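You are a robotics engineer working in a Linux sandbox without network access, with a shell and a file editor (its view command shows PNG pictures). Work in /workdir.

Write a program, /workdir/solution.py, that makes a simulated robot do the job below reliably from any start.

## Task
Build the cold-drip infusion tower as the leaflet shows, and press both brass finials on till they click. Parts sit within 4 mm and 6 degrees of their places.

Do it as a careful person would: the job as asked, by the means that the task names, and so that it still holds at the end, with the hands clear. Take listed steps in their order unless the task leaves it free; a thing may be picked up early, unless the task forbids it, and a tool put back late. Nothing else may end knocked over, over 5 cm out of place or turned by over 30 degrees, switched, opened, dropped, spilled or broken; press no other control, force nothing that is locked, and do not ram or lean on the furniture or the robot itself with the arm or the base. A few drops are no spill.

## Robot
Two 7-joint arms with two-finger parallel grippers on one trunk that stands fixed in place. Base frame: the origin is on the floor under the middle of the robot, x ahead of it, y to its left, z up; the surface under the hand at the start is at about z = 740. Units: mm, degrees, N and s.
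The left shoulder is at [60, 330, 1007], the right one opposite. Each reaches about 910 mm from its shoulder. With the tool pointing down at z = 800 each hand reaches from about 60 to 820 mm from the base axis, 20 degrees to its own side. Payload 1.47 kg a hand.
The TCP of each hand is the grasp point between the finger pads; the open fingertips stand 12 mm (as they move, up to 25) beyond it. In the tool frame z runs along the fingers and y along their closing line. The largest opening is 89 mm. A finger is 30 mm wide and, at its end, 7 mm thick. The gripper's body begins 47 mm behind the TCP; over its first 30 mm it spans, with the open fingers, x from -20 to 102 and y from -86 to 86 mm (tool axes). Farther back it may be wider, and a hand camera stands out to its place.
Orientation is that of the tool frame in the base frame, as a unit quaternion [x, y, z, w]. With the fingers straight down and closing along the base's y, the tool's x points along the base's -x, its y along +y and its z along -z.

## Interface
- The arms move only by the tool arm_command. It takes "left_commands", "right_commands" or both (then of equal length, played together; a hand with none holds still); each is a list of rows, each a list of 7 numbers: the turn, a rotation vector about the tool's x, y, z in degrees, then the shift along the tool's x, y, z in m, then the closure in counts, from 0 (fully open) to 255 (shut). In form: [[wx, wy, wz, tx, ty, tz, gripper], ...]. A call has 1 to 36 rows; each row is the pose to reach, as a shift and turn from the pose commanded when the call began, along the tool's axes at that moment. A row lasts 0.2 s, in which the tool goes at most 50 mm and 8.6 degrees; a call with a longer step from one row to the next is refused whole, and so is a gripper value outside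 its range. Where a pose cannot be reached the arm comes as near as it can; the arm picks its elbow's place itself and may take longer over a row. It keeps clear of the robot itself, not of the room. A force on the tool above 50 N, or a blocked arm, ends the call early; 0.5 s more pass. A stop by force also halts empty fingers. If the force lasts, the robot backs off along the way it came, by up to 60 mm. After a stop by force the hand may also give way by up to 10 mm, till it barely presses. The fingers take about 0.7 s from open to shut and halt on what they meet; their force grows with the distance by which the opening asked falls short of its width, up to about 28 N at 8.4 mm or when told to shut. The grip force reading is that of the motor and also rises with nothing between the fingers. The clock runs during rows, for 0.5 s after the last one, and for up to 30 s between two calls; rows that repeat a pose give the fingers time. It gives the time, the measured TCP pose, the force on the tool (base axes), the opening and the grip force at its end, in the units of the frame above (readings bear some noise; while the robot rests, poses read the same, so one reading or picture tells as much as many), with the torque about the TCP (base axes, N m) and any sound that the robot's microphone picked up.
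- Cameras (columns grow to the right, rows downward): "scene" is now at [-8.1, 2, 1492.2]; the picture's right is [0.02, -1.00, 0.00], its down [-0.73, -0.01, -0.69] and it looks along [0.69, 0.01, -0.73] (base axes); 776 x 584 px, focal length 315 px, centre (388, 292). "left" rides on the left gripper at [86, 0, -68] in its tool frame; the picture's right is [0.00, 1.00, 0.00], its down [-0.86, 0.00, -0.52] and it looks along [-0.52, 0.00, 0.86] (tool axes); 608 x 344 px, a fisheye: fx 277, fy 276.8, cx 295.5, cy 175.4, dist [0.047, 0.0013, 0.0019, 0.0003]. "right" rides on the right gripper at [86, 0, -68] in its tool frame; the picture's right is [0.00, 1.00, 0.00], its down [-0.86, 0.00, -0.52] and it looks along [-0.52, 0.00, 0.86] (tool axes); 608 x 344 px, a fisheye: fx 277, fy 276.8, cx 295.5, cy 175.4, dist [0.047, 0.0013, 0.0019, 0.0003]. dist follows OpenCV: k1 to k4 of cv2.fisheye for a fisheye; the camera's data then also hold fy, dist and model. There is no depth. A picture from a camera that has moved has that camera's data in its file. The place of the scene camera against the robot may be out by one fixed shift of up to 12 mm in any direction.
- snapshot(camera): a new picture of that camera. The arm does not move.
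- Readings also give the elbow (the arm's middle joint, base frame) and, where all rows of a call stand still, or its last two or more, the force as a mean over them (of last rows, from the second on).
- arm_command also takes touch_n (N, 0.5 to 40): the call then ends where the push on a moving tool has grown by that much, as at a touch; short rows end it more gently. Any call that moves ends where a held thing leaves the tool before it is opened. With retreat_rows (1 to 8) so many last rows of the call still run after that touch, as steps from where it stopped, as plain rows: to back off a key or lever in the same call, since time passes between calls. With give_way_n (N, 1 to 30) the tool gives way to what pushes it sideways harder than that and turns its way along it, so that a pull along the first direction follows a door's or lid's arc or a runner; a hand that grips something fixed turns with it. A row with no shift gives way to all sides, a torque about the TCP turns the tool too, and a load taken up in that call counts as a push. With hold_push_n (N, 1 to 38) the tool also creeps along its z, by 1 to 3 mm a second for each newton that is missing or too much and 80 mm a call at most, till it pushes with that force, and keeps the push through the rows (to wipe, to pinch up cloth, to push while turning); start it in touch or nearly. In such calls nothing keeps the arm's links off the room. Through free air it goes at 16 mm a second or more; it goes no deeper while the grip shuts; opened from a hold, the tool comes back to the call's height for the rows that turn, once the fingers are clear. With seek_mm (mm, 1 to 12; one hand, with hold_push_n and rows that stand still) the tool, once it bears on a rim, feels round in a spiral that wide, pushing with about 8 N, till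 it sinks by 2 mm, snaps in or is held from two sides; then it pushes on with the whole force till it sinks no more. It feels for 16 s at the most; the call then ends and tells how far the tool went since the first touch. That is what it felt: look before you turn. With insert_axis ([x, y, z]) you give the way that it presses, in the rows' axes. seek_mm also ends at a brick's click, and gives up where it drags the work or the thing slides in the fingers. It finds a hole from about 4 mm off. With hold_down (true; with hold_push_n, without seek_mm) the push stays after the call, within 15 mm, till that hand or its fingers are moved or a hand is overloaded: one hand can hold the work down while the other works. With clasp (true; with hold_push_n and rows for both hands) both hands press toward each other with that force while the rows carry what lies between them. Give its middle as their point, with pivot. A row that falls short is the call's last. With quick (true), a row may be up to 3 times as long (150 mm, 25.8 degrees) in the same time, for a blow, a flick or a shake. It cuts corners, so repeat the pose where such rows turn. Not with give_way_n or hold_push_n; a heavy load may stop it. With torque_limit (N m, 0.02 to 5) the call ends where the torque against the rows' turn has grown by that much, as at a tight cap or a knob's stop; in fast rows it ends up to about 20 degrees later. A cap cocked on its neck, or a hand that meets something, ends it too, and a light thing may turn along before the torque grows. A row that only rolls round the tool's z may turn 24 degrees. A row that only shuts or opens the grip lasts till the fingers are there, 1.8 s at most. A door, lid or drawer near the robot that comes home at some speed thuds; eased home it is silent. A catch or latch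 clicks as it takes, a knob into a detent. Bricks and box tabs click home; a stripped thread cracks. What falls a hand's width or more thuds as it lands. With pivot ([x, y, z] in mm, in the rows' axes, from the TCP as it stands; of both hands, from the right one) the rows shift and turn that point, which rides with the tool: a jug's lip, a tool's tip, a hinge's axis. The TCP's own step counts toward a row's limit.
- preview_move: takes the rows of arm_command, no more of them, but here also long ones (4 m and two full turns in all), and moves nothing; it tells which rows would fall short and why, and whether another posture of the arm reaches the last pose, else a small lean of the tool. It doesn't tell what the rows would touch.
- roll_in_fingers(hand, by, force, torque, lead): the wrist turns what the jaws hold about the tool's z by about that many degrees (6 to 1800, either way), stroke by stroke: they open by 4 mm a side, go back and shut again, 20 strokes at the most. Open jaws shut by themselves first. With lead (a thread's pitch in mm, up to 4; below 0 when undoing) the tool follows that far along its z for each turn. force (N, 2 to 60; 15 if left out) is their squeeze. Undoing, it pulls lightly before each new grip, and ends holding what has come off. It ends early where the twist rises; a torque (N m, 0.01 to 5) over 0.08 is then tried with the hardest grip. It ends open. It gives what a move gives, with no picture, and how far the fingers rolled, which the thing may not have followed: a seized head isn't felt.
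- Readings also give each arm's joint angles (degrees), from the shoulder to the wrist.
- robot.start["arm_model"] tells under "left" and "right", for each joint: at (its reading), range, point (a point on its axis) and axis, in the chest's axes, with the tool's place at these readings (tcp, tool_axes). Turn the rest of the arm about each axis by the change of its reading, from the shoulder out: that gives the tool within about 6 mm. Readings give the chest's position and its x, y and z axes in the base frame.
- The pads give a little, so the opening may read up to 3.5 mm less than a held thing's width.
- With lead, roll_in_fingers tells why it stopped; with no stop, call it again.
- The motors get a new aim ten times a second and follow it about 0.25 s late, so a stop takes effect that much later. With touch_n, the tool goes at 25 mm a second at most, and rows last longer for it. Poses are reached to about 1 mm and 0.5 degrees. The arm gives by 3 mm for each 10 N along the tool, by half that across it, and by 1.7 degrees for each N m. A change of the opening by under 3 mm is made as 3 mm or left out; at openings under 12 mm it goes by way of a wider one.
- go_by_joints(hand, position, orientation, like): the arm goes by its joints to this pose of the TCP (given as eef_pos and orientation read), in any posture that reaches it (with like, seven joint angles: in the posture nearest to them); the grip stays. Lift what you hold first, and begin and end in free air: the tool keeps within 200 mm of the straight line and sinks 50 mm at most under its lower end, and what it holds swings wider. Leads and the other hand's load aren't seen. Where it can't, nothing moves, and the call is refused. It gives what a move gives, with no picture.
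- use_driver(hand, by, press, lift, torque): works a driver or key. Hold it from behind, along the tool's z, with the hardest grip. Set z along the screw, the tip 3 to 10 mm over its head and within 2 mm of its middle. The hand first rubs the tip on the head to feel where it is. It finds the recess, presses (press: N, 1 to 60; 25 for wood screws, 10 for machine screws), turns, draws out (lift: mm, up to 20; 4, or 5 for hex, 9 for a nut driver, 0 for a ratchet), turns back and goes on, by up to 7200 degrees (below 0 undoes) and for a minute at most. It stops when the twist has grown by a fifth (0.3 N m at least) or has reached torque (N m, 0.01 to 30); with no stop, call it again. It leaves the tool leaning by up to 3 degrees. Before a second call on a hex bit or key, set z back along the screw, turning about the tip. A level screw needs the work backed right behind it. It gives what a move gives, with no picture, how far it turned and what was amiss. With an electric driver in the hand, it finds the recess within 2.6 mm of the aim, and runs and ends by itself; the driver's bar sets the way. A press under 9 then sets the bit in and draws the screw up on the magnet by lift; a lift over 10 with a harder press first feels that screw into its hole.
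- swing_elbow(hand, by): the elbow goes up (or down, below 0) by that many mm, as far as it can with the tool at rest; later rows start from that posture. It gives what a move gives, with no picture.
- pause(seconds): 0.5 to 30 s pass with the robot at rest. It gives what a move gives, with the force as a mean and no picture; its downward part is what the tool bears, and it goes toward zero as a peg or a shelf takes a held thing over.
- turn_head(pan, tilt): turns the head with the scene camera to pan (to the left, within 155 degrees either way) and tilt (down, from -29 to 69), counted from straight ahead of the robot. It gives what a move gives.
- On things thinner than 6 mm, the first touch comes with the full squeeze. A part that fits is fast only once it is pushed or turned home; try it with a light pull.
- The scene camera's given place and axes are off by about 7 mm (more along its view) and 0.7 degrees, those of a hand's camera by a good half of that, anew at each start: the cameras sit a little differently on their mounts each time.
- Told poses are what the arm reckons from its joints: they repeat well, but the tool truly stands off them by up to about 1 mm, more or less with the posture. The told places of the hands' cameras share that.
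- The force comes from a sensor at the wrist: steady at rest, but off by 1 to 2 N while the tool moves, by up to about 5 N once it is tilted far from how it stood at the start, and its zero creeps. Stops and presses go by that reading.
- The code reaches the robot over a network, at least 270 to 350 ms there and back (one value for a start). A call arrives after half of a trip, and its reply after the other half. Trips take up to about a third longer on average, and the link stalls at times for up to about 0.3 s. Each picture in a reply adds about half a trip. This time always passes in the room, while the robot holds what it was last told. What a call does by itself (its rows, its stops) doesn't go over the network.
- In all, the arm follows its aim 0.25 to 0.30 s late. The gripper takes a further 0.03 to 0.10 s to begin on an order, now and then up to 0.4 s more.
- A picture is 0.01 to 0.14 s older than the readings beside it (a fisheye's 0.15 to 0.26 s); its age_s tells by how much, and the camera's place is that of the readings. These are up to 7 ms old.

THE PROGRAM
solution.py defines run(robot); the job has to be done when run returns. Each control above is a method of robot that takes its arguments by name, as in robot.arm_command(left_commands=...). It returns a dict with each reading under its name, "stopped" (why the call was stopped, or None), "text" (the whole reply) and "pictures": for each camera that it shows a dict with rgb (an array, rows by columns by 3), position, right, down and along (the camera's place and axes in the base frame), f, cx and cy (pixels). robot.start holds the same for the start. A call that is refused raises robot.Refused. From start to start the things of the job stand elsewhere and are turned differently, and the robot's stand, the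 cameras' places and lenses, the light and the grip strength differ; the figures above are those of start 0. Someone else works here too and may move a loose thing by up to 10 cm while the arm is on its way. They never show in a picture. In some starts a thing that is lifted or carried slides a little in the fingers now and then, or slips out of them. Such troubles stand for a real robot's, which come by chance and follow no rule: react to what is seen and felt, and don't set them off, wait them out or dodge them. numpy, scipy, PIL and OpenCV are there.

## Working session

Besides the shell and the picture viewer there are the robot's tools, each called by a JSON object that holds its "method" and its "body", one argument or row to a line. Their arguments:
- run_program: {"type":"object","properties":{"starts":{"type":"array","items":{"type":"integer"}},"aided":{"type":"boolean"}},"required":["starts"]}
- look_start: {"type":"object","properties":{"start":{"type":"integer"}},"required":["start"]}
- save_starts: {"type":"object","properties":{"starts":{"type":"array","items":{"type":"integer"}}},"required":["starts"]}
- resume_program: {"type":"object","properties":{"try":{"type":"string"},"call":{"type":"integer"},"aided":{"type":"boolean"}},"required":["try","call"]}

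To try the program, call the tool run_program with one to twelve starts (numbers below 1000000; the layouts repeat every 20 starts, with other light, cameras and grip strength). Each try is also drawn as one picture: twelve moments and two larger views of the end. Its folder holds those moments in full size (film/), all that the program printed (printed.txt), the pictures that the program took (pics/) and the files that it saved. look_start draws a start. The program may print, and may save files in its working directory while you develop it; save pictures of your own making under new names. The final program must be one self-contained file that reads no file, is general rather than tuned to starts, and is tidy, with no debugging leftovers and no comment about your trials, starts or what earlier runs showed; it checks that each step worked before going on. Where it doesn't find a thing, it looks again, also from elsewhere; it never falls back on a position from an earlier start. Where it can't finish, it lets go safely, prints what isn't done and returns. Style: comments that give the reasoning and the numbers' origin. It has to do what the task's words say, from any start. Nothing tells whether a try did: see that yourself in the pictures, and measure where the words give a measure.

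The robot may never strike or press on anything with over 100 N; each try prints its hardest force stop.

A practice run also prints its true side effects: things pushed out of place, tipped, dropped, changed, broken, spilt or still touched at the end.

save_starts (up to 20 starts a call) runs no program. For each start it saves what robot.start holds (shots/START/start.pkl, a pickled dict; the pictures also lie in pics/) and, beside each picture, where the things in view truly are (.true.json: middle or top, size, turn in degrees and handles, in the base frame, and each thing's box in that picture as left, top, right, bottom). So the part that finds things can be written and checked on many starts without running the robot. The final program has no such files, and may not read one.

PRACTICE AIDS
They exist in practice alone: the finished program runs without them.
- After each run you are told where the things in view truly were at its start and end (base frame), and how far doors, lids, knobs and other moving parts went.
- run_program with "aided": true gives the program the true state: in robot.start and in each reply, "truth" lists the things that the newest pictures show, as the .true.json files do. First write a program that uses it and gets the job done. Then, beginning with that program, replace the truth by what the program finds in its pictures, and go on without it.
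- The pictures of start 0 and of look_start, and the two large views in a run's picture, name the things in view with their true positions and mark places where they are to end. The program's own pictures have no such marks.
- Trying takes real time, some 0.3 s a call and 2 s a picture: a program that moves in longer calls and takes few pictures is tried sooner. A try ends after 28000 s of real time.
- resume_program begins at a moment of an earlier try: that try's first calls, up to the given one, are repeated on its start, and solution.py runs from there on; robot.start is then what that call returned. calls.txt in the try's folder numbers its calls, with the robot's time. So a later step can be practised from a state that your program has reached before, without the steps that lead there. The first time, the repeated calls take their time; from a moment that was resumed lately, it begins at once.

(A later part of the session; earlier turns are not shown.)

{"method": "run_program", "body": {
  "starts": [20,34,21,37],
  "aided": true
}}

```text
start 20: the program ran to its end; ended at 400 s after 192 calls; force stops 0; side effects: none; picture: runs/015_start20/film.png
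truly, at the start (base frame, mm): tower base middle [564.0, -40.0, 753.0], turned -88.0 degrees; long post middle [679.0, 235.0, 832.0], turned -83.0 degrees; short post middle [690.0, 136.0, 801.0], turned -83.0 degrees; ring shelf middle [425.0, 235.0, 746.0], turned -80.0 degrees; long post middle [684.0, 186.0, 832.0], turned -83.0 degrees; short post middle [696.0, 86.0, 801.0], turned -83.0 degrees; ring shelf middle [568.0, 363.0, 746.0], turned -77.0 degrees; infusion chamber middle [685.0, -231.0, 808.0], turned -91.0 degrees; steel filter middle [581.0, -188.0, 783.0], turned -160.0 degrees; drip reservoir middle [706.0, -7.0, 784.0], turned -15.0 degrees; wooden lid middle [560.0, -276.0, 753.0], turned 81.0 degrees; catch flask middle [453.0, -246.0, 773.0], turned -146.0 degrees; brass finial middle [406.0, -27.0, 751.0], turned -162.0 degrees; brass finial middle [559.0, 135.0, 751.0], turned 170.0 degrees; glassware holder middle [684.0, -276.0, 757.0], turned -91.0 degrees; post holder middle [687.0, 161.0, 753.0], turned -83.0 degrees
truly, at the end (base frame, mm): tower base middle [564.0, -40.0, 753.0], turned -88.0 degrees; long post middle [562.0, 24.0, 832.0], turned -50.0 degrees; short post middle [567.0, -100.0, 949.0], turned -131.0 degrees; ring shelf middle [564.0, -40.0, 894.0], turned -88.0 degrees; long post middle [566.0, -104.0, 833.0], turned -156.0 degrees; short post middle [707.0, -71.0, 751.0], turned -120.0 degrees; ring shelf middle [571.0, -35.0, 967.0], turned 87.0 degrees; infusion chamber middle [565.0, -40.0, 876.0], turned -74.0 degrees; steel filter middle [566.0, -39.0, 889.0], turned -159.0 degrees; drip reservoir middle [706.0, -7.0, 785.0], turned -15.0 degrees; wooden lid middle [560.0, -276.0, 753.0], turned 81.0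 degrees; catch flask middle [564.0, -40.0, 790.0], turned -115.0 degrees; brass finial middle [461.0, -48.0, 751.0], turned 158.0 degrees; brass finial middle [559.0, 135.0, 751.0], turned 170.0 degrees; post holder middle [687.0, 161.0, 753.0], turned -83.0 degrees; glassware holder middle [684.0, -276.0, 757.0], turned -91.0 degrees
5/0
   look 0.54 moved [-1.  -0.2  0. ] err[-1.3 -0.5  0.5] lean 0.6/0
   grip 21.6 [ 0.6  0.3  0.1  0.4  0.3 -0.1]
PLACE 15 225 [33. 24. 10. 82. -4. 64. -0.]
    route left 2 short 0 ends [ 4.9 14.7]
   held 0.47 [ 0.1  3.   0.  -2.   0.8  3. ] before err[-0.3  1.4  0.5] lean 0.2/1 after err[-1.3  1.4 -2.8] lean 3.1/1
   base 0.79 err[-0.  -0.9  0. ] lean 0.0/0 dyaw -0.4
   on long post 0.68 err[-0.2 -1.3 -0.5] lean 0.4/0
   over [-1.1  0.4 -0.4]
   down short -2.7 False [-0.2  1.   3. ] 21.6 []
   set 0.59 [-0.9  0.4  0.   0.9 -0.2  0. ] fit err[-0.9 -0.6 -0.5] lean 1.0/0 seat err[-0.3 -1.8 -0.5] lean 0.0/0
PICK ring shelf left [65, None] (-15, 15, array([ -6.,  20.,  10., 118., -26.,  46., 110.]))
    route left 2 short 0 ends [25. 25.]
   look 0.75 moved [0.7 1.  0. ] err[0.7 1.  0. ] lean 0.0/0 dyaw 0.2
   look 0.67 moved [0.2 0.4 0. ] err[1.  1.4 0. ] lean 0.0/0 dyaw 0.2
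   grip 75.1 [-0.   0.   0.2 -0.1 -0.1  0. ]
PLACE 24 180 [ 21.  25.  10.  74.  11.  77. -77.]
    route left 2 short 0 ends [24.  21.1]
   held 0.69 [ 0.  -0.1 -0.4 -0.1  1.2 -0.3] before err[ 0.  -1.3  0.4] lean 0.2/0 dyaw -0.0 after err[-1.  -0.8  0.7] lean 0.3/0 dyaw 0.3
   base 0.83 err[-0.6  0.2  0. ] lean 0.0/0 dyaw -0.4
   on short post 0.18 err[-11.6   9.5  -7.5] lean 2.0/21
   on short post 0.73 err[-1.1 -1.3 -0.5] lean 0.9/0
   over [ 0.   0.1 -0.5]
   down short 8.2 True [-0.3 -0.2  1.3] 75.1 []
   seek [ 4.5  5.7 -9.9] [0.  0.8 1.8] ['the left tool went since the first touch: [3.4, 6.3, -17.6]', 'heard: thud, thud', 'stopped in row 3 (left hand): it sank and bears again, or is held from two sides; the commanded pose is now the measured one']
   set 0.25 [ 0.2  3.1 -1.6  1.  -3.4 -4.4] fit err[-3.9 -2.8  3.6] lean 3.1/13 dyaw 1.7 seat err[-7.3 -4.1  8. ] lean 0.0/13 dyaw 3.4
PICK finial left [132, None, 131, 142] (180, -90, array([ 36.,  17.,  10., 120.,  -5.,  44., -22.]))
    route left 2 short 0 ends [25. 25.]
   look 0.66 moved [-0.3 -0.9 -0.2] err[ 0.3 -0.8 -0.2] lean 88.1/89
   look 0.07 moved [ 1.1  4.5 -0. ] err[ 1.4  3.7 -0.2] lean 87.8/89 (old)
   grip 0.0 [-0.   0.5 -1.   3.9  2.6 -0.7]
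Traceback (most recent call last):
  File "solution.py", line 1244, in run
    _run(log)
    ~~~~^^^^^
  File "solution.py", line 1203, in run
    builder.pick(seat)
    ~~~~~~~~~~~~^^^^^^
  File "solution.py", line 1126, in pick
    raise Trouble(f"the fingers did not close on the {part.shape.name}")
<run_path>.Trouble: the fingers did not close on the finial

calls 192 cpu 48

start 34: the program ran to its end; ended at 229 s after 108 calls; force stops 0; side effects: none; picture: runs/015_start34/film.png
truly, at the start (base frame, mm): tower base middle [528.0, 6.0, 753.0], turned -74.0 degrees; long post middle [691.0, 292.0, 832.0], turned -91.0 degrees; short post middle [689.0, 192.0, 801.0], turned -91.0 degrees; ring shelf middle [417.0, 250.0, 746.0], turned -151.0 degrees; long post middle [690.0, 242.0, 832.0], turned -91.0 degrees; short post middle [688.0, 142.0, 801.0], turned -91.0 degrees; ring shelf middle [576.0, 264.0, 746.0], turned -89.0 degrees; infusion chamber middle [707.0, -159.0, 808.0], turned -106.0 degrees; steel filter middle [604.0, -384.0, 783.0], turned -73.0 degrees; drip reservoir middle [488.0, -175.0, 784.0], turned -54.0 degrees; wooden lid middle [402.0, -273.0, 753.0], turned 115.0 degrees; catch flask middle [484.0, -416.0, 773.0], turned -110.0 degrees; brass finial middle [406.0, -131.0, 751.0], turned -108.0 degrees; brass finial middle [573.0, -251.0, 751.0], turned 3.0 degrees; post holder middle [689.0, 217.0, 753.0], turned -91.0 degrees
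truly, at the end (base frame, mm): tower base middle [528.0, 6.0, 753.0], turned -74.0 degrees; long post middle [545.0, -56.0, 833.0], turned -136.0 degrees; short post middle [689.0, 192.0, 801.0], turned -91.0 degrees; ring shelf middle [417.0, 250.0, 746.0], turned -151.0 degrees; long post middle [510.0, 67.0, 833.0], turned -44.0 degrees; short post middle [688.0, 142.0, 801.0], turned -91.0 degrees; ring shelf middle [528.0, 5.0, 894.0], turned -74.0 degrees; infusion chamber middle [640.0, -128.0, 774.0], turned -109.0 degrees; steel filter middle [604.0, -384.0, 783.0], turned -73.0 degrees; drip reservoir middle [488.0, -175.0, 784.0], turned -54.0 degrees; wooden lid middle [402.0, -273.0, 753.0], turned 115.0 degrees; catch flask middle [528.0, 6.0, 790.0], turned -64.0 degrees; brass finial middle [406.0, -131.0, 751.0], turned -108.0 degrees; brass finial middle [573.0, -251.0, 751.0], turned 3.0 degrees; glassware holder middle [695.0, -203.0, 757.0], turned -107.0 degrees; infusion tower leaflet middle [887.0, -139.0, 873.0], turned -85.0 degrees
ok 0.7 moved [ 0.1  0.  -0. ] err[-0.2 -0.8  0.5] lean 0.2/0
   grip 21.6 [-0.   0.2 -0.  -0.6  0.6  0.2]
PLACE 16 210 [30. 25. 10. 90. -5. 65. -3.]
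    route left 3 short 0 ends [25.   5.7]
   held 0.69 [ 0.9 -0.3  0.   0.2  0.6  0.6] before err[-0.6 -1.1 -0. ] lean 0.3/1 after err[-0.5 -1.  -0.6] lean 1.0/1
   base 0.8 err[ 0.2 -1.8  0. ] lean 0.0/0 dyaw -0.2
   over [-0.7  1.1  0. ]
   down short -0.6 True [ 0.7 -0.2 -0.2] 21.6 []
   set 0.7 [-1.2  1.4 -0.  -2.4 -1.9 -1.7] fit err[ 0.8 -1.8 -1.2] lean 1.8/0 seat err[ 0.5 -1.4  0.5] lean 0.0/0
PICK ring shelf left [36, None, 49, 55] (210, 0, array([ -2.,  21.,  10., 116.,  -5.,  43., -48.]))
    route left 2 short 0 ends [25. 25.]
   look 0.78 moved [ 0.3 -1.4  0. ] err[-0.5 -1.   0. ] lean 0.0/0 dyaw -0.3
   look 0.7 moved [-0.4 -0.   0. ] err[-1.  -1.1  0. ] lean 0.0/0 dyaw -0.2
   grip 75.2 [ 0.1 -0.1  0.3 -1.1 -1.1 -0.5]
PLACE 16 0 [ 25.  14.  10. 101.  -3.  65.  -8.]
    route left 2 short 0 ends [25.  21.1]
   held 0.78 [-0.2 -0.3  0.3 -0.7  0.6 -0.5] before err[ 0.9 -1.6 -0. ] lean 0.2/0 dyaw 0.7 after err[ 0.  -1.6  0.5] lean 0.5/0 dyaw 0.5
   base 0.67 err[-0.  -1.3  0. ] lean 0.0/0 dyaw -0.4
   on long post 0.78 err[ 0.6 -1.1  0.5] lean 0.6/0
   on long post 0.76 err[ 0.6 -1.3  0.5] lean 0.3/0
   over [ 0.1 -0.5  0.2]
   down short 0.5 True [-0.1 -0.2  0. ] 75.2 []
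   set 0.72 [-0.3 -0.1  0.1 -0.1  0.4  0.3] fit err[-0.  -1.5  0.3] lean 0.3/0 dyaw -0.2 seat err[ 0.3 -1.3  0. ] lean 0.0/0 dyaw -0.3
PICK infusion chamber right [80, 49] (15, 0, array([ 9., 44., 10., 61., -7., 75.,  3.]))
   look 0.55 moved [-1.7 -1.2  0. ] err[-1.3 -0.6  0. ] lean 0.6/0
   look 0.45 moved [-1.4 -0.4  0. ] err[-2.7 -1.   0. ] lean 1.6/0
   grip 51.2 [-0.   1.4 -0.1  0.8  0.9  0.1]
PLACE 34 270 [27. 12. 10. 93. -2. 74.  7.]
    route right 2 short 0 ends [25. 25.]
Traceback (most recent call last):
  File "solution.py", line 1244, in run
    _run(log)
    ~~~~^^^^^
  File "solution.py", line 1204, in run
    builder.place(seat)
    ~~~~~~~~~~~~~^^^^^^
  File "solution.py", line 1168, in place
    self.travel(arm, posture, chain()[0])
    ~~~~~~~~~~~^^^^^^^^^^^^^^^^^^^^^^^^^^
  File "solution.py", line 1043, in travel
    arm.swing(stop)
    ~~~~~~~~~^^^^^^
  File "solution.py", line 224, in swing
    raise Trouble(f"the {self.name} arm was {self.reading['stopped']}")
<run_path>.Trouble: the right arm was stopped (right hand): the held thing left the tool; the commanded pose is now the measured one

calls 108 cpu 38

start 21: the program ran to its end; ended at 529 s after 244 calls; force stops 1, the hardest at 61 N; side effects: tw shelf0 is still touched; tw tank does not stay where it was left; picture: runs/015_start21/film.png
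truly, at the start (base frame, mm): tower base middle [577.0, -6.0, 753.0], turned -85.0 degrees; long post middle [678.0, 357.0, 832.0], turned -91.0 degrees; short post middle [676.0, 257.0, 801.0], turned -91.0 degrees; ring shelf middle [420.0, 287.0, 746.0], turned 93.0 degrees; long post middle [677.0, 307.0, 832.0], turned -91.0 degrees; short post middle [675.0, 207.0, 801.0], turned -91.0 degrees; ring shelf middle [559.0, 216.0, 746.0], turned -96.0 degrees; infusion chamber middle [653.0, -179.0, 808.0], turned -128.0 degrees; steel filter middle [374.0, 117.0, 783.0], turned -6.0 degrees; drip reservoir middle [778.0, -306.0, 785.0], turned -159.0 degrees; wooden lid middle [427.0, -2.0, 753.0], turned -67.0 degrees; catch flask middle [441.0, -284.0, 773.0], turned 145.0 degrees; brass finial middle [443.0, 110.0, 751.0], turned 0.0 degrees; brass finial middle [682.0, 36.0, 751.0], turned 19.0 degrees; post holder middle [677.0, 282.0, 753.0], turned -91.0 degrees; glassware holder middle [626.0, -215.0, 757.0], turned -128.0 degrees
truly, at the end (base frame, mm): tower base middle [576.0, -10.0, 753.0], turned -85.0 degrees; long post middle [583.0, -72.0, 833.0], turned -135.0 degrees; short post middle [429.0, -87.0, 751.0], turned 99.0 degrees; ring shelf middle [552.0, -6.0, 960.0], turned 73.0 degrees; long post middle [574.0, 57.0, 833.0], turned -42.0 degrees; short post middle [573.0, 55.0, 950.0], turned -45.0 degrees; ring shelf middle [581.0, -5.0, 895.0], turned -86.0 degrees; infusion chamber middle [581.0, -5.0, 877.0], turned -110.0 degrees; steel filter middle [582.0, -4.0, 890.0], turned -44.0 degrees; drip reservoir middle [546.0, -9.0, 974.0], turned -107.0 degrees; wooden lid middle [408.0, 10.0, 753.0], turned 128.0 degrees; catch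 flask middle [576.0, -9.0, 790.0], turned -175.0 degrees; brass finial middle [566.0, 46.0, 1005.0], turned -6.0 degrees; brass finial middle [646.0, -115.0, 751.0], turned -46.0 degrees; glassware holder middle [626.0, -215.0, 757.0], turned -129.0 degrees; post holder middle [676.0, 282.0, 753.0], turned -91.0 degrees
efore err[ 0.2 -1.9 -0.6] lean 0.1/3 after err[-0.3 -1.  -0.2] lean 1.1/3
   base 0.53 err[ 0.8 -1.9 -0. ] lean 0.0/0 dyaw -0.1
   on short post 0.1 err[20.2 -6.9 -9.6] lean 2.7/22
   over [-0.4  0.5  0.1]
   down short -4.8 False [ 0.6  0.1 -0.8] 22.8 []
   press 12 -16.6 False [ 0.5 -0.2 -1.1] 22.8 []
   press 22 -28.7 False [ 0.5 -0.1 -1.2] 22.8 []
   press 35 -41.3 False [ 0.4 -0.1 -1. ] 22.8 []
   set 0.19 [-0.6 -0.3 -0.   0.   0.5  0. ] fit err[-1.4  0.  28.4] lean 0.7/4 (old) seat err[-0.8  0.1 28.4] lean 0.0/4 (old)
PICK drip reservoir right [None, 51] (0, 10, array([-4., 46., 10., 68., -9., 56.,  7.]))
   look 0.53 moved [-0.2 -0.2  0. ] err[ 2.  -0.7 -0.5] lean 0.5/0
   look 0.48 moved [-0.4 -0.2  0. ] err[ 1.6 -0.8 -0.5] lean 1.2/0
   grip 52.1 [-0.2  0.7 -0.  -0.2 -0.4  0.2]
PLACE 27 300 [22. 11. 10. 88. -1. 71. -3.]
    route right 2 short 0 ends [25.  21.1]
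   held 0.56 [-0.1  0.7 -0.   0.2  0.7 -1. ] before err[ 1.7  0.6 -0.4] lean 0.2/1 after err[2.3 0.2 0.6] lean 0.4/1
   base 0.64 err[ 1.2 -0.3 -0. ] lean 0.0/0 dyaw -0.6
   on ring shelf 0.19 err[ 25.   -7.3 -13. ] lean 0.0/15 dyaw 9.4 (old)
   over [-0.1  0.2 -0.5]
   down short 42.9 True [0.2 0.1 0.7] 52.1 []
   seek [-0.9  1.6 30.6] [ 0.7  0.  -1.5] ['the right tool went since the first touch: [-1.6, 1.5, -12.1]', 'heard: thud, thud', 'stopped in row 3 (right hand): it sank and bears again, or is held from two sides; the commanded pose is now the measured one']
   set 0.29 [ 1.7  0.7 -0.  -1.3  2.4 -1.3] fit err[  4.    3.9 -12.8] lean 1.9/14 seat err[  5.    4.7 -11.5] lean 0.0/14
PICK wooden lid right [65, 65] (105, 10, array([ 28.,  11.,  10., 128.,  11.,  38., -76.]))
    route right 2 short 0 ends [25. 25.]
Traceback (most recent call last):
  File "solution.py", line 1244, in run
    _run(log)
    ~~~~^^^^^
  File "solution.py", line 1203, in run
    builder.pick(seat)
    ~~~~~~~~~~~~^^^^^^
  File "solution.py", line 1113, in pick
    self.travel(arm, posture, self.pick_chain(part.pose @ grasp)[0])
    ~~~~~~~~~~~^^^^^^^^^^^^^^^^^^^^^^^^^^^^^^^^^^^^^^^^^^^^^^^^^^^^^
  File "solution.py", line 1044, in travel
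    arm.swing(joints, pose)
    ~~~~~~~~~^^^^^^^^^^^^^^
  File "solution.py", line 224, in swing
    raise Trouble(f"the {self.name} arm was {self.reading['stopped']}")
<run_path>.Trouble: the right arm was stopped (right hand): the force on the tool passed its limit at 61 N (the readings are from after the stop); the commanded pose is now the measured one

calls 244 cpu 52

start 37: the program ran to its end; ended at 486 s after 232 calls; force stops 0; side effects: none; picture: runs/015_start37/film.png
truly, at the start (base frame, mm): tower base middle [688.0, -57.0, 753.0], turned -56.0 degrees; long post middle [760.0, 251.0, 832.0], turned -96.0 degrees; short post middle [750.0, 151.0, 801.0], turned -96.0 degrees; ring shelf middle [445.0, 207.0, 746.0], turned -90.0 degrees; long post middle [755.0, 201.0, 832.0], turned -96.0 degrees; short post middle [745.0, 101.0, 801.0], turned -96.0 degrees; ring shelf middle [607.0, 168.0, 746.0], turned 42.0 degrees; infusion chamber middle [735.0, -278.0, 808.0], turned -83.0 degrees; steel filter middle [458.0, 32.0, 783.0], turned -51.0 degrees; drip reservoir middle [517.0, -68.0, 785.0], turned -115.0 degrees; wooden lid middle [558.0, -432.0, 753.0], turned -72.0 degrees; catch flask middle [527.0, -312.0, 773.0], turned -135.0 degrees; brass finial middle [445.0, 95.0, 751.0], turned -38.0 degrees; brass finial middle [455.0, -309.0, 751.0], turned 176.0 degrees
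truly, at the end (base frame, mm): tower base middle [688.0, -57.0, 753.0], turned -56.0 degrees; long post middle [724.0, -110.0, 833.0], turned -151.0 degrees; short post middle [626.0, -93.0, 771.0], turned 77.0 degrees; ring shelf middle [688.0, -56.0, 894.0], turned -56.0 degrees; long post middle [653.0, -3.0, 832.0], turned -44.0 degrees; short post middle [720.0, -108.0, 948.0], turned -125.0 degrees; ring shelf middle [663.0, -77.0, 966.0], turned -29.0 degrees; infusion chamber middle [688.0, -56.0, 876.0], turned -61.0 degrees; steel filter middle [689.0, -56.0, 889.0], turned -90.0 degrees; drip reservoir middle [478.0, -140.0, 771.0], turned 14.0 degrees; wooden lid middle [558.0, -432.0, 753.0], turned -72.0 degrees; catch flask middle [689.0, -56.0, 790.0], turned -115.0 degrees; brass finial middle [715.0, -105.0, 1003.0], turned 178.0 degrees; brass finial middle [563.0, -34.0, 751.0], turned -64.0 degrees; glassware holder middle [740.0, -322.0, 757.0], turned -83.0 degrees; post holder middle [752.0, 176.0, 753.0], turned -95.0 degrees
 left 2 short 0 ends [25. 25.]
   look 0.74 moved [ 2.9  1.  -0.3] err[ 2.2 -0.2 -0.1] lean 88.3/89
   look 0.65 moved [-0.2  0.5 -0.1] err[ 2.   0.3 -0.2] lean 86.3/89
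   grip 22.8 [-0.2  2.1  0.3 -0.4  0.1 -0.1]
PLACE 48 165 [ 15.  23.  10.  86.  32.  49. 116.]
    route left 2 short 0 ends [25. 25.]
   held 0.61 [-0.1 -2.1  0.1 -1.1  0.4 -0.8] before err[ 0.3  0.9 -1. ] lean 0.1/2 after err[0.8 0.5 0.4] lean 2.0/2
   base 0.69 err[0.9 2.3 0. ] lean 0.0/0 dyaw -0.1
   on short post 0.39 err[-0.2  1.6  0.5] lean 1.7/0
   over [0.3 0.  0.5]
   down short 15.9 True [ 0.   0.3 -0.3] 22.8 []
   press 12 7.1 False [-0.3  1.4  2.8] 22.8 []
   press 22 6.3 False [-1.   2.6 14.8] 22.8 []
   press 35 -18.0 False [-0.5  1.9  2.3] 22.4 []
   set 0.26 [ 0.8 -0.5  0.   0.6  3.   1.4] fit err[-1.9  1.2  8.8] lean 1.0/138 (old) seat err[0.6 2.4 7.4] lean 0.0/138 (old)
PICK finial right [151, 140] (180, -90, array([ 39.,  30.,  10., 100.,  -6.,  52.,   0.]))
   look 0.74 moved [-0.9 -2.2  0.2] err[ 0.1 -2.4  0. ] lean 88.4/89
   look 0.67 moved [-0.2 -0.   0.5] err[-0.1 -2.5  0.6] lean 88.1/89
   grip 22.8 [ 0.   0.5 -0.6  0.   0.   0.6]
PLACE 82 315 [-6. 40. 10. 83. 91. 76. 57.]
    route right 3 short 0 ends [25. 15.]
   held 0.38 [-0.  -0.5  0.1 -0.3  0.7  0.8] before err[ 0.1 -0.1  1.4] lean 0.2/1 after err[-0.4  0.9  1.7] lean 0.7/1
   base 0.0 err[0.9 2.3 0. ] lean 0.0/0 dyaw -0.1
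   on short post 0.05 err[0.9 0.9 0.5] lean 0.3/0
   over [-0.5 -0.8 -0.2]
   down short 7.0 True [-0.1 -0.5  1.7] 22.8 []
   press 12 7.0 True [-0.1 -0.7  2.1] 22.8 []
   press 22 6.2 False [-0.2 -1.1 15.3] 22.8 []
   press 35 0.5 False [ 0.  -0.8 22.5] 22.8 []
   set 0.31 [ 0.2 -0.3  0.   0.9 -0.  -1.3] fit err[-0.2  0.7 -5.9] lean 0.3/0 (old) seat err[ 0.1  0.  -4.6] lean 0.0/0 (old)
PICK drip reservoir right [80, 68] (30, 10, array([ 20.,   9.,  10., 125.,  -3.,  37.,   2.]))
    route right 2 short 0 ends [25. 25.]
   look 0.02 moved [-2.4  1.   0. ] err[-2.9  0.8 -0.5] lean 0.5/0 (old)
   look 0.01 moved [-1.4 -0.9  0. ] err[-4.3 -0.1 -0.5] lean 0.6/0 (old)
   grip 0.0 [-0.  -0.   0.4  1.   0.5  0.2]
Traceback (most recent call last):
  File "solution.py", line 1244, in run
    _run(log)
    ~~~~^^^^^
  File "solution.py", line 1203, in run
    builder.pick(seat)
    ~~~~~~~~~~~~^^^^^^
  File "solution.py", line 1126, in pick
    raise Trouble(f"the fingers did not close on the {part.shape.name}")
<run_path>.Trouble: the fingers did not close on the drip reservoir

calls 232 cpu 49
```

```bash
cd /workdir && for s in 20 21; do echo == $s; grep -v survey runs/015_start$s/printed.txt | sed -n '/PICK ring/,$p' | cut -c1-260 | grep -v "route\|^  File\|^    [a-z_~]" | head -70; done
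```

```text
== 20
PICK ring shelf right [44, 44, 65, None] (-30, 0, array([51., 50., 10., 68., -9., 63., -8.]))
   look 0.72 moved [1.6 0.5 0. ] err[1.3 0.4 0. ] lean 0.0/0 dyaw -0.5
   look 0.48 moved [ 0.3 -0.3  0. ] err[1.6 0.2 0. ] lean 0.0/0 dyaw -0.5
   grip 75.1 [ 0.4  0.2 -0.4  1.3 -0.6  0. ]
PLACE 18 0 [ 20.  17.  10.  97.  -3.  66. -32.]
   held 0.71 [ 0.3 -0.7 -0.2  0.3  1.2 -0.8] before err[ 0.2  0.5 -0.1] lean 0.1/0 dyaw -0.3 after err[1.4 0.2 0.7] lean 0.9/0 dyaw -0.1
   base 0.6 err[0.9 0.1 0. ] lean 0.0/0 dyaw -0.1
   on long post 0.58 err[1.4 0.  0.5] lean 0.4/0
   on long post 0.8 err[1.3 0.  0.5] lean 0.7/0
   over [ 0.1 -0.9 -0.5]
   down short 0.6 True [-0.7  0.   0. ] 75.1 []
   set 0.69 [ 0.7  0.3 -0.  -0.1  0.3  0.3] fit err[0.7 0.4 0.3] lean 0.7/0 dyaw -0.2 seat err[0.9 0.5 0. ] lean 0.0/0 dyaw -0.2
PICK infusion chamber right [103, 48] (15, 0, array([ 2., 35., 10., 77., -6., 69., -3.]))
   look 0.54 moved [-0.9 -0.6  0. ] err[ 0.7 -0.4  0. ] lean 0.4/0
   look 0.47 moved [-1.1 -0.2  0. ] err[-0.4 -0.6  0. ] lean 1.1/0
   grip 51.6 [ 0.1  0.5 -0.1  0.2  2.5 -0.2]
PLACE 31 285 [21. 15. 10. 90. -3. 75. -0.]
   held 0.65 [ 0.3  0.   0.   0.4  0.7 -0.7] before err[-0.3 -0.4 -0.2] lean 0.2/1 after err[ 0.3 -0.6  0.4] lean 0.3/1
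   base 0.61 err[ 0.4 -0.1  0. ] lean 0.0/0 dyaw -0.4
   on ring shelf 0.68 err[0.9 0.1 0. ] lean 0.0/0 dyaw -0.4
   over [-0.7  0.4  0.3]
   down short -1.2 True [-0.9 -0.5  0.1] 51.6 []
   set 0.56 [ 0.6  0.4 -0.  -0.5  0.1 -0.9] fit err[ 1.3 -1.   1.1] lean 0.7/0 seat err[ 0.9 -0.9  2. ] lean 0.0/0
PICK steel filter right [119, 113] (30, 10, array([  4.,   9.,  10., 120.,   2.,  42., -18.]))
   look 0.72 moved [ 0.6 -0.2  0. ] err[ 0.9 -0.8  0. ] lean 0.5/0
   look 0.77 moved [ 0.5  0.  -0. ] err[ 1.4 -0.7  0. ] lean 1.3/0
   grip 13.7 [-0.4  1.   0.3 -1.4  0.1 -0.4]
PLACE 108 270 [ 20.   5.  10. 100.  -1.  64.  -1.]
   held 0.67 [ 0.3  1.3  0.1 -3.8 -0.3  3. ] before err[ 1.  -0.2 -0.9] lean 0.4/2 after err[-1.2 -0.9 -4.5] lean 0.9/2
   base 0.6 err[-0.   0.5  0. ] lean 0.0/0 dyaw -0.5
   on infusion chamber 0.73 err[ 0.8 -0.4  2. ] lean 1.0/0
   over [-0.   0.6  1.1]
   down short -4.6 False [-0.9 -0.5  0.8] 13.7 []
   set 0.51 [-0.5 -0.4 -0.  -0.3 -0.7 -0. ] fit err[ 0.9 -1.   1. ] lean 0.6/0 seat err[ 0.6 -0.5  1. ] lean 0.0/0
PICK short post left [35, 62, 165, 155] (300, 0, array([ 15.,  49.,  10.,  60.,  -8.,  72., -36.]))
   look 0.54 moved [-1.4  0.8 -0. ] err[-1.4  1.3  0.5] lean 0.1/0
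   look 0.45 moved [-0.1  0.1  0. ] err[-1.5  1.4  0.5] lean 0.5/0
   grip 21.6 [-0.3  0.5  0.  -0.6  0.  -0.5]
PLACE 16 300 [23. 16. 10. 91. -3. 73.  5.]
   held 0.51 [ 1.   4.6 -0.1 -3.7  0.5  3.8] before err[-1.1  0.2  0.4] lean 0.3/2 after err[-3.4  1.2 -3.4] lean 4.8/2
   base 0.71 err[-0.9 -0.4  0. ] lean 0.0/0 dyaw -0.3
   on long post 0.6 err[ 0.5 -0.8  0.5] lean 0.5/0
   over [ 0.4 -0.4 -0. ]
   down short 10.3 True [0.2 0.2 0.9] 21.6 []
   seek [-1.8 -6.   3.7] [0.6 0.2 1.1] ['the left tool went since the first touch: [-2.3, -5.4, -6.5]', 'stopped in row 3 (left hand): it sank and bears again, or is held from two sides; the commanded pose is now the measured one']
   set 0.24 [-4.7 -2.7 -0.   1.4 -4.8  0.6] fit err[-12.2   6.9  -7.1] lean 5.4/20 seat err[-13.1   7.7  -7.5] lean 0.0/20
PICK short post left [89, 201] (0, 10, array([ 10.,  33.,  10.,  89., -11.,  50.,  25.]))
   look 0.66 moved [-0.4 -0.4  0. ] err[-0.2 -0.3  0.5] lean 0.5/0
   look 0.54 moved [-1.  -0.2  0. ] err[-1.3 -0.5  0.5] lean 0.6/0
   grip 21.6 [ 0.6  0.3  0.1  0.4  0.3 -0.1]
PLACE 15 225 [33. 24. 10. 82. -4. 64. -0.]
   held 0.47 [ 0.1  3.   0.  -2.   0.8  3. ] before err[-0.3  1.4  0.5] lean 0.2/1 after err[-1.3  1.4 -2.8] lean 3.1/1
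   base 0.79 err[-0.  -0.9  0. ] lean 0.0/0 dyaw -0.4
   on long post 0.68 err[-0.2 -1.3 -0.5] lean 0.4/0
   over [-1.1  0.4 -0.4]
   down short -2.7 False [-0.2  1.   3. ] 21.6 []
   set 0.59 [-0.9  0.4  0.   0.9 -0.2  0. ] fit err[-0.9 -0.6 -0.5] lean 1.0/0 seat err[-0.3 -1.8 -0.5] lean 0.0/0
PICK ring shelf left [65, None] (-15, 15, array([ -6.,  20.,  10., 118., -26.,  46., 110.]))
   look 0.75 moved [0.7 1.  0. ] err[0.7 1.  0. ] lean 0.0/0 dyaw 0.2
   look 0.67 moved [0.2 0.4 0. ] err[1.  1.4 0. ] lean 0.0/0 dyaw 0.2
   grip 75.1 [-0.   0.   0.2 -0.1 -0.1  0. ]
PLACE 24 180 [ 21.  25.  10.  74.  11.  77. -77.]
   held 0.69 [ 0.  -0.1 -0.4 -0.1  1.2 -0.3] before err[ 0.  -1.3  0.4] lean 0.2/0 dyaw -0.0 after err[-1.  -0.8  0.7] lean 0.3/0 dyaw 0.3
   base 0.83 err[-0.6  0.2  0. ] lean 0.0/0 dyaw -0.4
   on short post 0.18 err[-11.6   9.5  -7.5] lean 2.0/21
   on short post 0.73 err[-1.1 -1.3 -0.5] lean 0.9/0
   over [ 0.   0.1 -0.5]
   down short 8.2 True [-0.3 -0.2  1.3] 75.1 []
   seek [ 4.5  5.7 -9.9] [0.  0.8 1.8] ['the left tool went since the first touch: [3.4, 6.3, -17.6]', 'heard: thud, thud', 'stopped in row 3 (left hand): it sank and bears again, or is held from two sides; the commanded pose is now the measured one']
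   set 0.25 [ 0.2  3.1 -1.6  1.  -3.4 -4.4] fit err[-3.9 -2.8  3.6] lean 3.1/13 dyaw 1.7 seat err[-7.3 -4.1  8. ] lean 0.0/13 dyaw 3.4
== 21
PICK ring shelf left [49, 51, 38, 48] (210, 0, array([  3.,  20.,  10., 118.,  -5.,  43., -49.]))
   look 0.79 moved [ 0.  -0.9 -0. ] err[ 0.8 -0.4 -0. ] lean 0.0/0 dyaw 0.1
   look 0.68 moved [-0.   0.4 -0. ] err[ 0.7  0.  -0. ] lean 0.0/0 dyaw 0.2
   grip 75.2 [ 0.  -0.2  0.4  0.3 -0.2 -1. ]
PLACE 18 0 [ 24.  25.  10.  86.  -5.  70. -21.]
   held 0.73 [-0.2  0.   0.6  0.2 -0.1 -0.7] before err[ 0.6  0.  -0.9] lean 0.1/0 dyaw 0.7 after err[ 0.9 -0.  -0.2] lean 0.2/0 dyaw 0.0
   base 0.69 err[ 1.6 -0.4 -0. ] lean 0.0/0 dyaw -0.4
   on long post 0.73 err[ 1.4 -0.7  0.5] lean 0.6/0
   on long post 0.73 err[1.6 0.1 0.5] lean 0.1/0
   over [-0.1 -0.   0.6]
   down short 1.0 True [-0.4 -0.1  0.6] 75.2 []
   set 0.72 [-0.3  0.3  0.2  0.5  0.1 -0.8] fit err[ 1.4  0.8 -0.8] lean 0.4/0 dyaw -0.3 seat err[ 1.5  0.2 -0. ] lean 0.0/0 dyaw -0.6
PICK infusion chamber right [72, 48] (15, 0, array([ 6., 30., 10., 84., -5., 66.,  2.]))
   look 0.56 moved [-0.5 -0.5 -0. ] err[ 1.8 -0.8  0. ] lean 0.3/0
   look 0.57 moved [-0.8 -0.6  0. ] err[ 1.  -1.5  0. ] lean 0.5/0
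   grip 51.1 [ 0.2  0.8 -0.1 -0.3  0.6 -0.3]
PLACE 31 285 [23. 20. 10. 83. -3. 77. -1.]
   held 0.66 [-0.4 -0.4 -0.  -0.2  0.8 -0.2] before err[ 0.7 -0.5 -0.2] lean 0.1/1 after err[ 0.9 -1.6 -0. ] lean 0.6/1
   base 0.71 err[ 1.7 -0.4 -0. ] lean 0.0/0 dyaw -0.9
   on ring shelf 0.66 err[ 2.5 -0.  -0. ] lean 0.0/0 dyaw -0.3
   over [-0.3  0.6  0.4]
   down short -1.8 True [ 0.1 -0.1  0.5] 51.1 []
   set 0.59 [ 0.4  0.4 -0.   0.3 -0.3 -1.7] fit err[ 1.1 -0.3  0.3] lean 0.6/0 seat err[ 0.5 -1.   2. ] lean 0.0/0
PICK steel filter right [119, 112] (60, 10, array([ 45.,   9.,  10., 120.,  -1.,  41.,  -5.]))
   look 0.78 moved [ 0.1 -0.2 -0. ] err[ 0.8 -0.  -0. ] lean 0.5/0
   look 0.71 moved [ 0.3 -0.4 -0. ] err[ 1.1 -0.4 -0. ] lean 0.7/0
   grip 14.0 [ 0.1  0.4 -0.1  0.1 -0.2 -0.5]
PLACE 83 240 [22. 11. 10. 93. -2. 66. -2.]
   held 0.72 [ 0.3 -0.8  0.1  0.3  0.7  1.1] before err[ 1.8  0.  -0.1] lean 0.2/1 after err[ 2.  -0.4 -1. ] lean 0.9/1
   base 0.63 err[ 0.5  0.  -0. ] lean 0.0/0 dyaw -0.6
   on infusion chamber 0.72 err[0.3 0.1 2. ] lean 1.0/0
   over [ 0.4 -1.1  0.5]
   down short -2.2 False [ 0.6 -0.2  4.1] 14.0 []
   set 0.47 [-1.   0.2  0.  -0.3 -1.5 -1.3] fit err[ 2.8 -0.5 -0.3] lean 1.0/0 seat err[ 2.  -0.4  1. ] lean 0.0/0
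PICK short post left [38, None, 37, 91] (285, 0, array([  4.,  36.,  10.,  82.,  -7.,  63., -60.]))
   look 0.55 moved [-1.2  2.2 -0. ] err[0.6 2.4 0.5] lean 0.3/0
   look 0.5 moved [-0.3  0.8 -0. ] err[0.3 3.2 0.5] lean 1.5/0
   grip 20.6 [-0.1  1.2  0.   0.7 -0.7 -0.9]
PLACE 16 315 [20. 14. 10. 93. -3. 72.  5.]
   held 0.63 [-0.6  2.3  0.   2.6 -0.5  0.7] before err[-2.1  1.9  1.2] lean 0.2/2 after err[0.8 0.8 0.5] lean 2.5/2
   base 0.63 err[ 1.5  0.4 -0. ] lean 0.0/0 dyaw -0.2
   on long post 0.53 err[1.6 0.1 0.5] lean 0.4/0
   over [ 0.2 -0.2 -0.7]
   down short -0.7 True [-0.4  0.5  0.3] 20.6 []
   set 0.64 [-1.5  0.8 -0.   0.5  0.2  0.3] fit err[0.2 1.5 0.7] lean 1.6/0 seat err[1.7 0.5 0.5] lean 0.0/0
PICK short post left [40, None] (345, 10, array([ -3.,  25.,  10., 101.,  -4.,  44.,  -6.]))
   look 0.6 moved [-1.8  0.5  0. ] err[0.  0.9 0.5] lean 0.6/0
   look 0.48 moved [-1.  -0.2  0. ] err[-1.   0.7  0.5] lean 0.1/0
   grip 21.3 [ 0.6  0.6 -0.3  0.  -0.4  0.6]
PLACE 15 240 [29. 22. 10. 85. -4. 63.  0.]
   held 0.56 [-1.   2.1 -0.2  0.4 -0.1 -0.5] before err[-0.1  1.4  0.3] lean 0.3/1 after err[0.5 0.7 0.9] lean 2.2/1
   base 0.77 err[ 1.7 -0.7 -0. ] lean 0.0/0 dyaw -0.3
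   on long post 0.74 err[ 1.8 -0.1 -0.5] lean 0.4/0
   over [-0.3 -0.3 -1. ]
   down short 1.0 True [-0.5  0.6  0.1] 21.3 []
   set 0.52 [-1.1  0.6  0.   0.8 -0.3 -0.4] fit err[0.6 0.9 0.1] lean 1.3/0 seat err[ 1.3 -0.2  0.5] lean 0.0/0
PICK ring shelf left [49, 51] (210, 0, array([ -3.,  -5.,  10., 150.,   1.,  35., -51.]))
   look 0.77 moved [-0.3 -0.3 -0. ] err[ 1.4  0.3 -0. ] lean 0.0/0 dyaw -0.2
   look 0.6 moved [-0.  -0.1 -0. ] err[ 1.3  0.3 -0. ] lean 0.0/0 dyaw -0.2
   grip 75.2 [-0.  -0.3  0.1 -1.1 -0.4 -0.5]
PLACE 18 0 [ 25.  24.  10.  74.  -4.  83. -21.]
   held 0.76 [-0.3 -0.1  0.3 -0.4 -0.2  0.6] before err[0.9 0.1 0.1] lean 0.1/0 dyaw 0.3 after err[ 0.8  0.6 -0.5] lean 0.4/0 dyaw -0.1
   base 0.76 err[ 1.9 -0.6 -0. ] lean 0.0/0 dyaw -0.3
   on short post 0.58 err[ 1.7 -0.2  0.5] lean 0.9/0
   on short post 0.79 err[ 0.7 -0.5  0.5] lean 1.3/0
   over [-0.2 -0.2 -0.4]
   down short 2.7 True [-0.5  0.6  0.1] 75.2 []
   set 0.75 [-0.1  0.1  0.1  0.4  0.1  2.3] fit err[ 1.5  0.5 -0.7] lean 0.2/0 dyaw 0.5 seat err[ 1.7  0.1 -3. ] lean 0.0/0 dyaw 0.4
PICK finial left [None, 154, 142, 150] (180, -90, array([ 20.,   7.,  10., 134.,  -0.,  38., 119.]))
   look 0.69 moved [-1.  -0.1  0.1] err[ 0.4  0.4 -0.1] lean 88.1/89
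```

View /workdir/runs/015_start20/film.png

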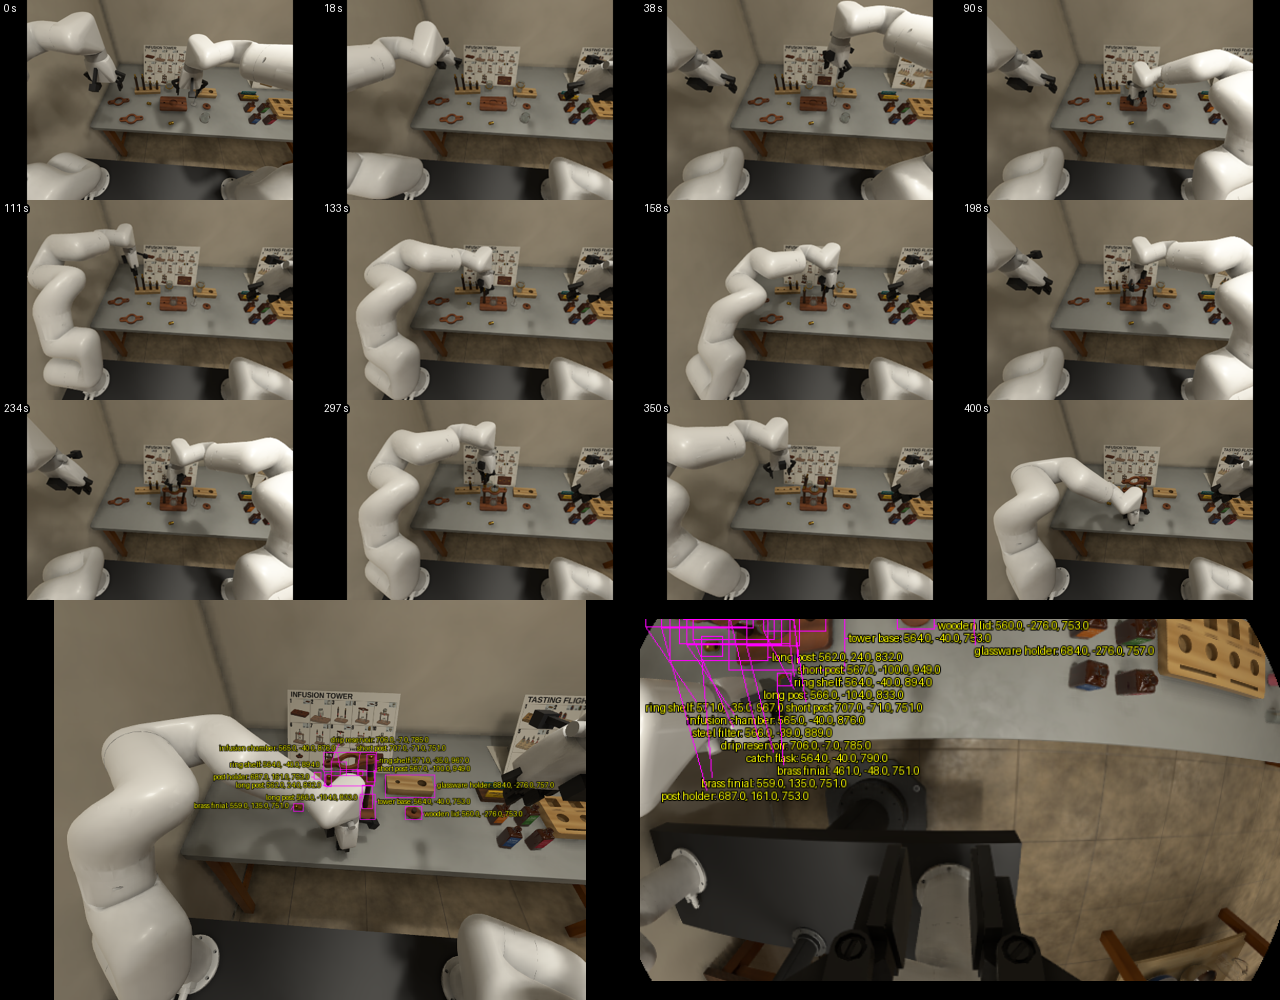

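```bash
cd /workdir && for s in 21; do echo == $s; grep -v survey runs/015_start$s/printed.txt | sed -n '/PICK finial/,$p' | cut -c1-330 | grep -v "route\|^  File\|^    [a-z_~]" | head -30; done; echo; grep -v survey runs/015_start37/printed.txt | sed -n '/PICK short/,$p' | cut -c1-330 | grep -v "route\|^  File\|^    [a-z_~]" | head -36; cat runs/015_start21/calls.txt | sed -n 125,150p | cut -c1-200
```

```text
== 21
PICK finial left [None, 154, 142, 150] (180, -90, array([ 20.,   7.,  10., 134.,  -0.,  38., 119.]))
   look 0.69 moved [-1.  -0.1  0.1] err[ 0.4  0.4 -0.1] lean 88.1/89
   look 0.76 moved [-0.8  0.6  0.1] err[-0.4  1.  -0. ] lean 88.0/89
   grip 22.8 [-0.  -0.2  0.2 -0.7  1.5 -0.3]
PLACE 63 180 [ -3.  18.  10. 115.  96.  80.  46.]
   held 0.36 [ 0.  -0.4 -0.1 -0.4  0.  -0. ] before err[-0.5 -1.2 -1. ] lean 0.2/1 after err[-0.5 -1.2 -0.5] lean 0.2/1
   base 0.0 err[ 1.9 -0.6 -0. ] lean 0.0/0 dyaw -0.3
   on short post 0.11 err[1.  0.6 0.5] lean 2.1/0
   over [-0.5  0.4  0.5]
   down short 4.2 True [-1.  -0.5 -0.1] 22.8 []
   press 12 4.3 True [-0.8 -0.5  0.2] 22.8 []
   press 22 3.5 False [-1.7  0.7 18.7] 22.8 []
   press 35 -2.2 False [-1.9  0.8 27.5] 22.8 []
   set 0.01 [-0.2 -0.  -0.   0.  -1.   0. ] fit err[16.5 -8.8 -5.6] lean 0.2/12 seat err[15.6 -9.  -5.6] lean 0.0/12
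PICK finial right [None, 147] (180, -40, array([   8.,   72.,   10.,   40.,   39.,   79., -109.]))
   look 0.8 moved [-1.   0.3 -0.1] err[ 0.5  0.5 -0.3] lean 87.3/89
   look 0.62 moved [-0.1 -0.   0. ] err[ 0.3  0.4 -0.2] lean 86.4/89
   grip 22.8 [ 1.5  0.7 -1.2 -0.6  1.2 -0.7]
PLACE 46 15 [ 5. 22. 10. 82. 36. 82. 77.]
   held 0.72 [ 0.1 -1.1 -0.1 -1.   0.3  0.3] before err[ 0.2 -1.9 -0.6] lean 0.1/3 after err[-0.3 -1.  -0.2] lean 1.1/3
   base 0.53 err[ 0.8 -1.9 -0. ] lean 0.0/0 dyaw -0.1
   on short post 0.1 err[20.2 -6.9 -9.6] lean 2.7/22
   over [-0.4  0.5  0.1]
   down short -4.8 False [ 0.6  0.1 -0.8] 22.8 []
   press 12 -16.6 False [ 0.5 -0.2 -1.1] 22.8 []
   press 22 -28.7 False [ 0.5 -0.1 -1.2] 22.8 []
   press 35 -41.3 False [ 0.4 -0.1 -1. ] 22.8 []
   set 0.19 [-0.6 -0.3 -0.   0.   0.5  0. ] fit err[-1.4  0.  28.4] lean 0.7/4 (old) seat err[-0.8  0.1 28.4] lean 0.0/4 (old)
PICK drip reservoir right [None, 51] (0, 10, array([-4., 46., 10., 68., -9., 56.,  7.]))
   look 0.53 moved [-0.2 -0.2  0. ] err[ 2.  -0.7 -0.5] lean 0.5/0

PICK short post left [56, 77, 49, None] (285, 10, array([  6.,  52.,  10.,  56.,   1.,  68., -64.]))
   look 0.48 moved [ 0.8 -0.2 -0. ] err[1.1 0.8 0.5] lean 0.5/0
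   look 0.46 moved [-0.5  3.1  0. ] err[0.6 3.9 0.5] lean 1.3/0
   grip 21.2 [-0.1  0.8 -0.   2.6  0.3  1. ]
PLACE 16 285 [22. 27. 10. 77. -6. 65.  7.]
   held 0.64 [-0.9  3.4 -0.1 -0.2 -0.1 -0.4] before err[-0.6  1.9  0.4] lean 0.1/1 after err[-0.2  1.5  0.8] lean 3.5/1
   base 0.7 err[1.5 1.6 0. ] lean 0.0/0 dyaw 0.5
   on long post 0.75 err[0.5 0.2 0.5] lean 0.2/0
   over [-0.5 -0.4  0.1]
   down short 1.0 True [-0.7  0.4 -0.1] 21.2 []
   set 0.57 [-0.6  0.5 -0.   0.6 -0.9 -0.3] fit err[0.1 1.  0.2] lean 0.7/0 seat err[ 0.3 -0.   0.5] lean 0.0/0
PICK short post left [74, 107] (0, 30, array([ 12.,  33.,  10.,  97., -36.,  25.,  48.]))
   look 0.73 moved [0.2 0.  0. ] err[1.3 0.7 0.5] lean 0.5/0
   look 0.41 moved [ 0.1 -0.1 -0. ] err[1.4 0.5 0.5] lean 0.2/0
   grip 21.6 [-0.5 -0.1 -0.3 -2.  -1.  -0.4]
PLACE 21 195 [26. 40. 10. 67. -3. 45. -7.]
   held 0.55 [ 0.1 -0.2  0.1  0.3 -0.3  0.2] before err[ 1.3  0.2 -0.1] lean 0.3/0 after err[ 1.7  0.2 -0.1] lean 0.4/0
   base 0.63 err[ 1.3 -0.9  0. ] lean 0.0/0 dyaw 0.1
   on long post 0.8 err[ 0.6 -1.4 -0.5] lean 0.4/0
   over [0.4 0.6 0.5]
   down short 0.0 True [-0.2  1.2 -0.6] 21.6 []
   set 0.25 [-1.4 -2.  -0.   0.5 -1.7  0.3] fit err[ 1.2 -2.3 -0.3] lean 2.4/0 seat err[ 0.1 -1.6 -0.5] lean 0.0/0
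PICK ring shelf right [73, 55] (30, 15, array([ 33.,  52.,  10.,  69.,   0.,  47., -33.]))
   look 0.7 moved [-0.5 -2.   0. ] err[ 0.1 -1.4  0. ] lean 0.0/0 dyaw -0.2
   look 0.66 moved [-0.1 -0.3  0. ] err[-0.  -1.7  0. ] lean 0.0/0 dyaw -0.5
   grip 75.2 [ 0.   0.1 -0.1  0.1  0.   0.3]
PLACE 24 180 [ 24.  33.  10.  63. -19.  77.  61.]
   held 0.72 [-0.5 -0.4  0.4  0.5  1.5  0.1] before err[-1.9  0.4  0.9] lean 0.2/0 dyaw 0.4 after err[-2.2 -1.1  0.9] lean 0.4/0 dyaw -0.1
   base 0.64 err[-0.8 -0.4  0. ] lean 0.0/0 dyaw -0.3
   on short post 0.56 err[-3.1  0.  -0.5] lean 1.6/0
   on short post 0.66 err[-0.9 -1.7 -0.5] lean 0.7/0
   over [ 0.5  0.5 -0.8]
   down short 3.2 True [-0.1 -0.3  0.3] 75.2 []
   set 0.8 [-0.  -0.6 -0.3 -1.5  0.2  3.2] fit err[-1.6 -1.2  0.2] lean 0.6/0 dyaw -0.2 seat err[-2.3  0.2 -3. ] lean 0.0/0 dyaw 0.0
PICK finial left [133, 136, 131, 133] (180, -40, array([  43.,   43.,   10.,   93.,   76.,   27., -112.]))
   look 0.74 moved [ 2.9  1.  -0.3] err[ 2.2 -0.2 -0.1] lean 88.3/89
125 279.6 s go_by_joints
126 280.9 s go_by_joints
127 281.3 s snapshot
128 284.2 s arm_command
129 284.6 s snapshot
130 292.4 s arm_command
131 294.1 s arm_command
132 296.2 s arm_command
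133 296.6 s snapshot
134 301.1 s go_by_joints
135 302.9 s arm_command
136 306.0 s go_by_joints
137 306.4 s snapshot
138 310.1 s arm_command
139 310.4 s snapshot
140 312.3 s arm_command
141 314.4 s arm_command
142 316.3 s go_by_joints
143 318.0 s go_by_joints
144 318.3 s snapshot
145 320.5 s arm_command
146 320.9 s snapshot
147 324.3 s arm_command
148 325.9 s arm_command
149 328.0 s arm_command
150 328.4 s snapshot
```

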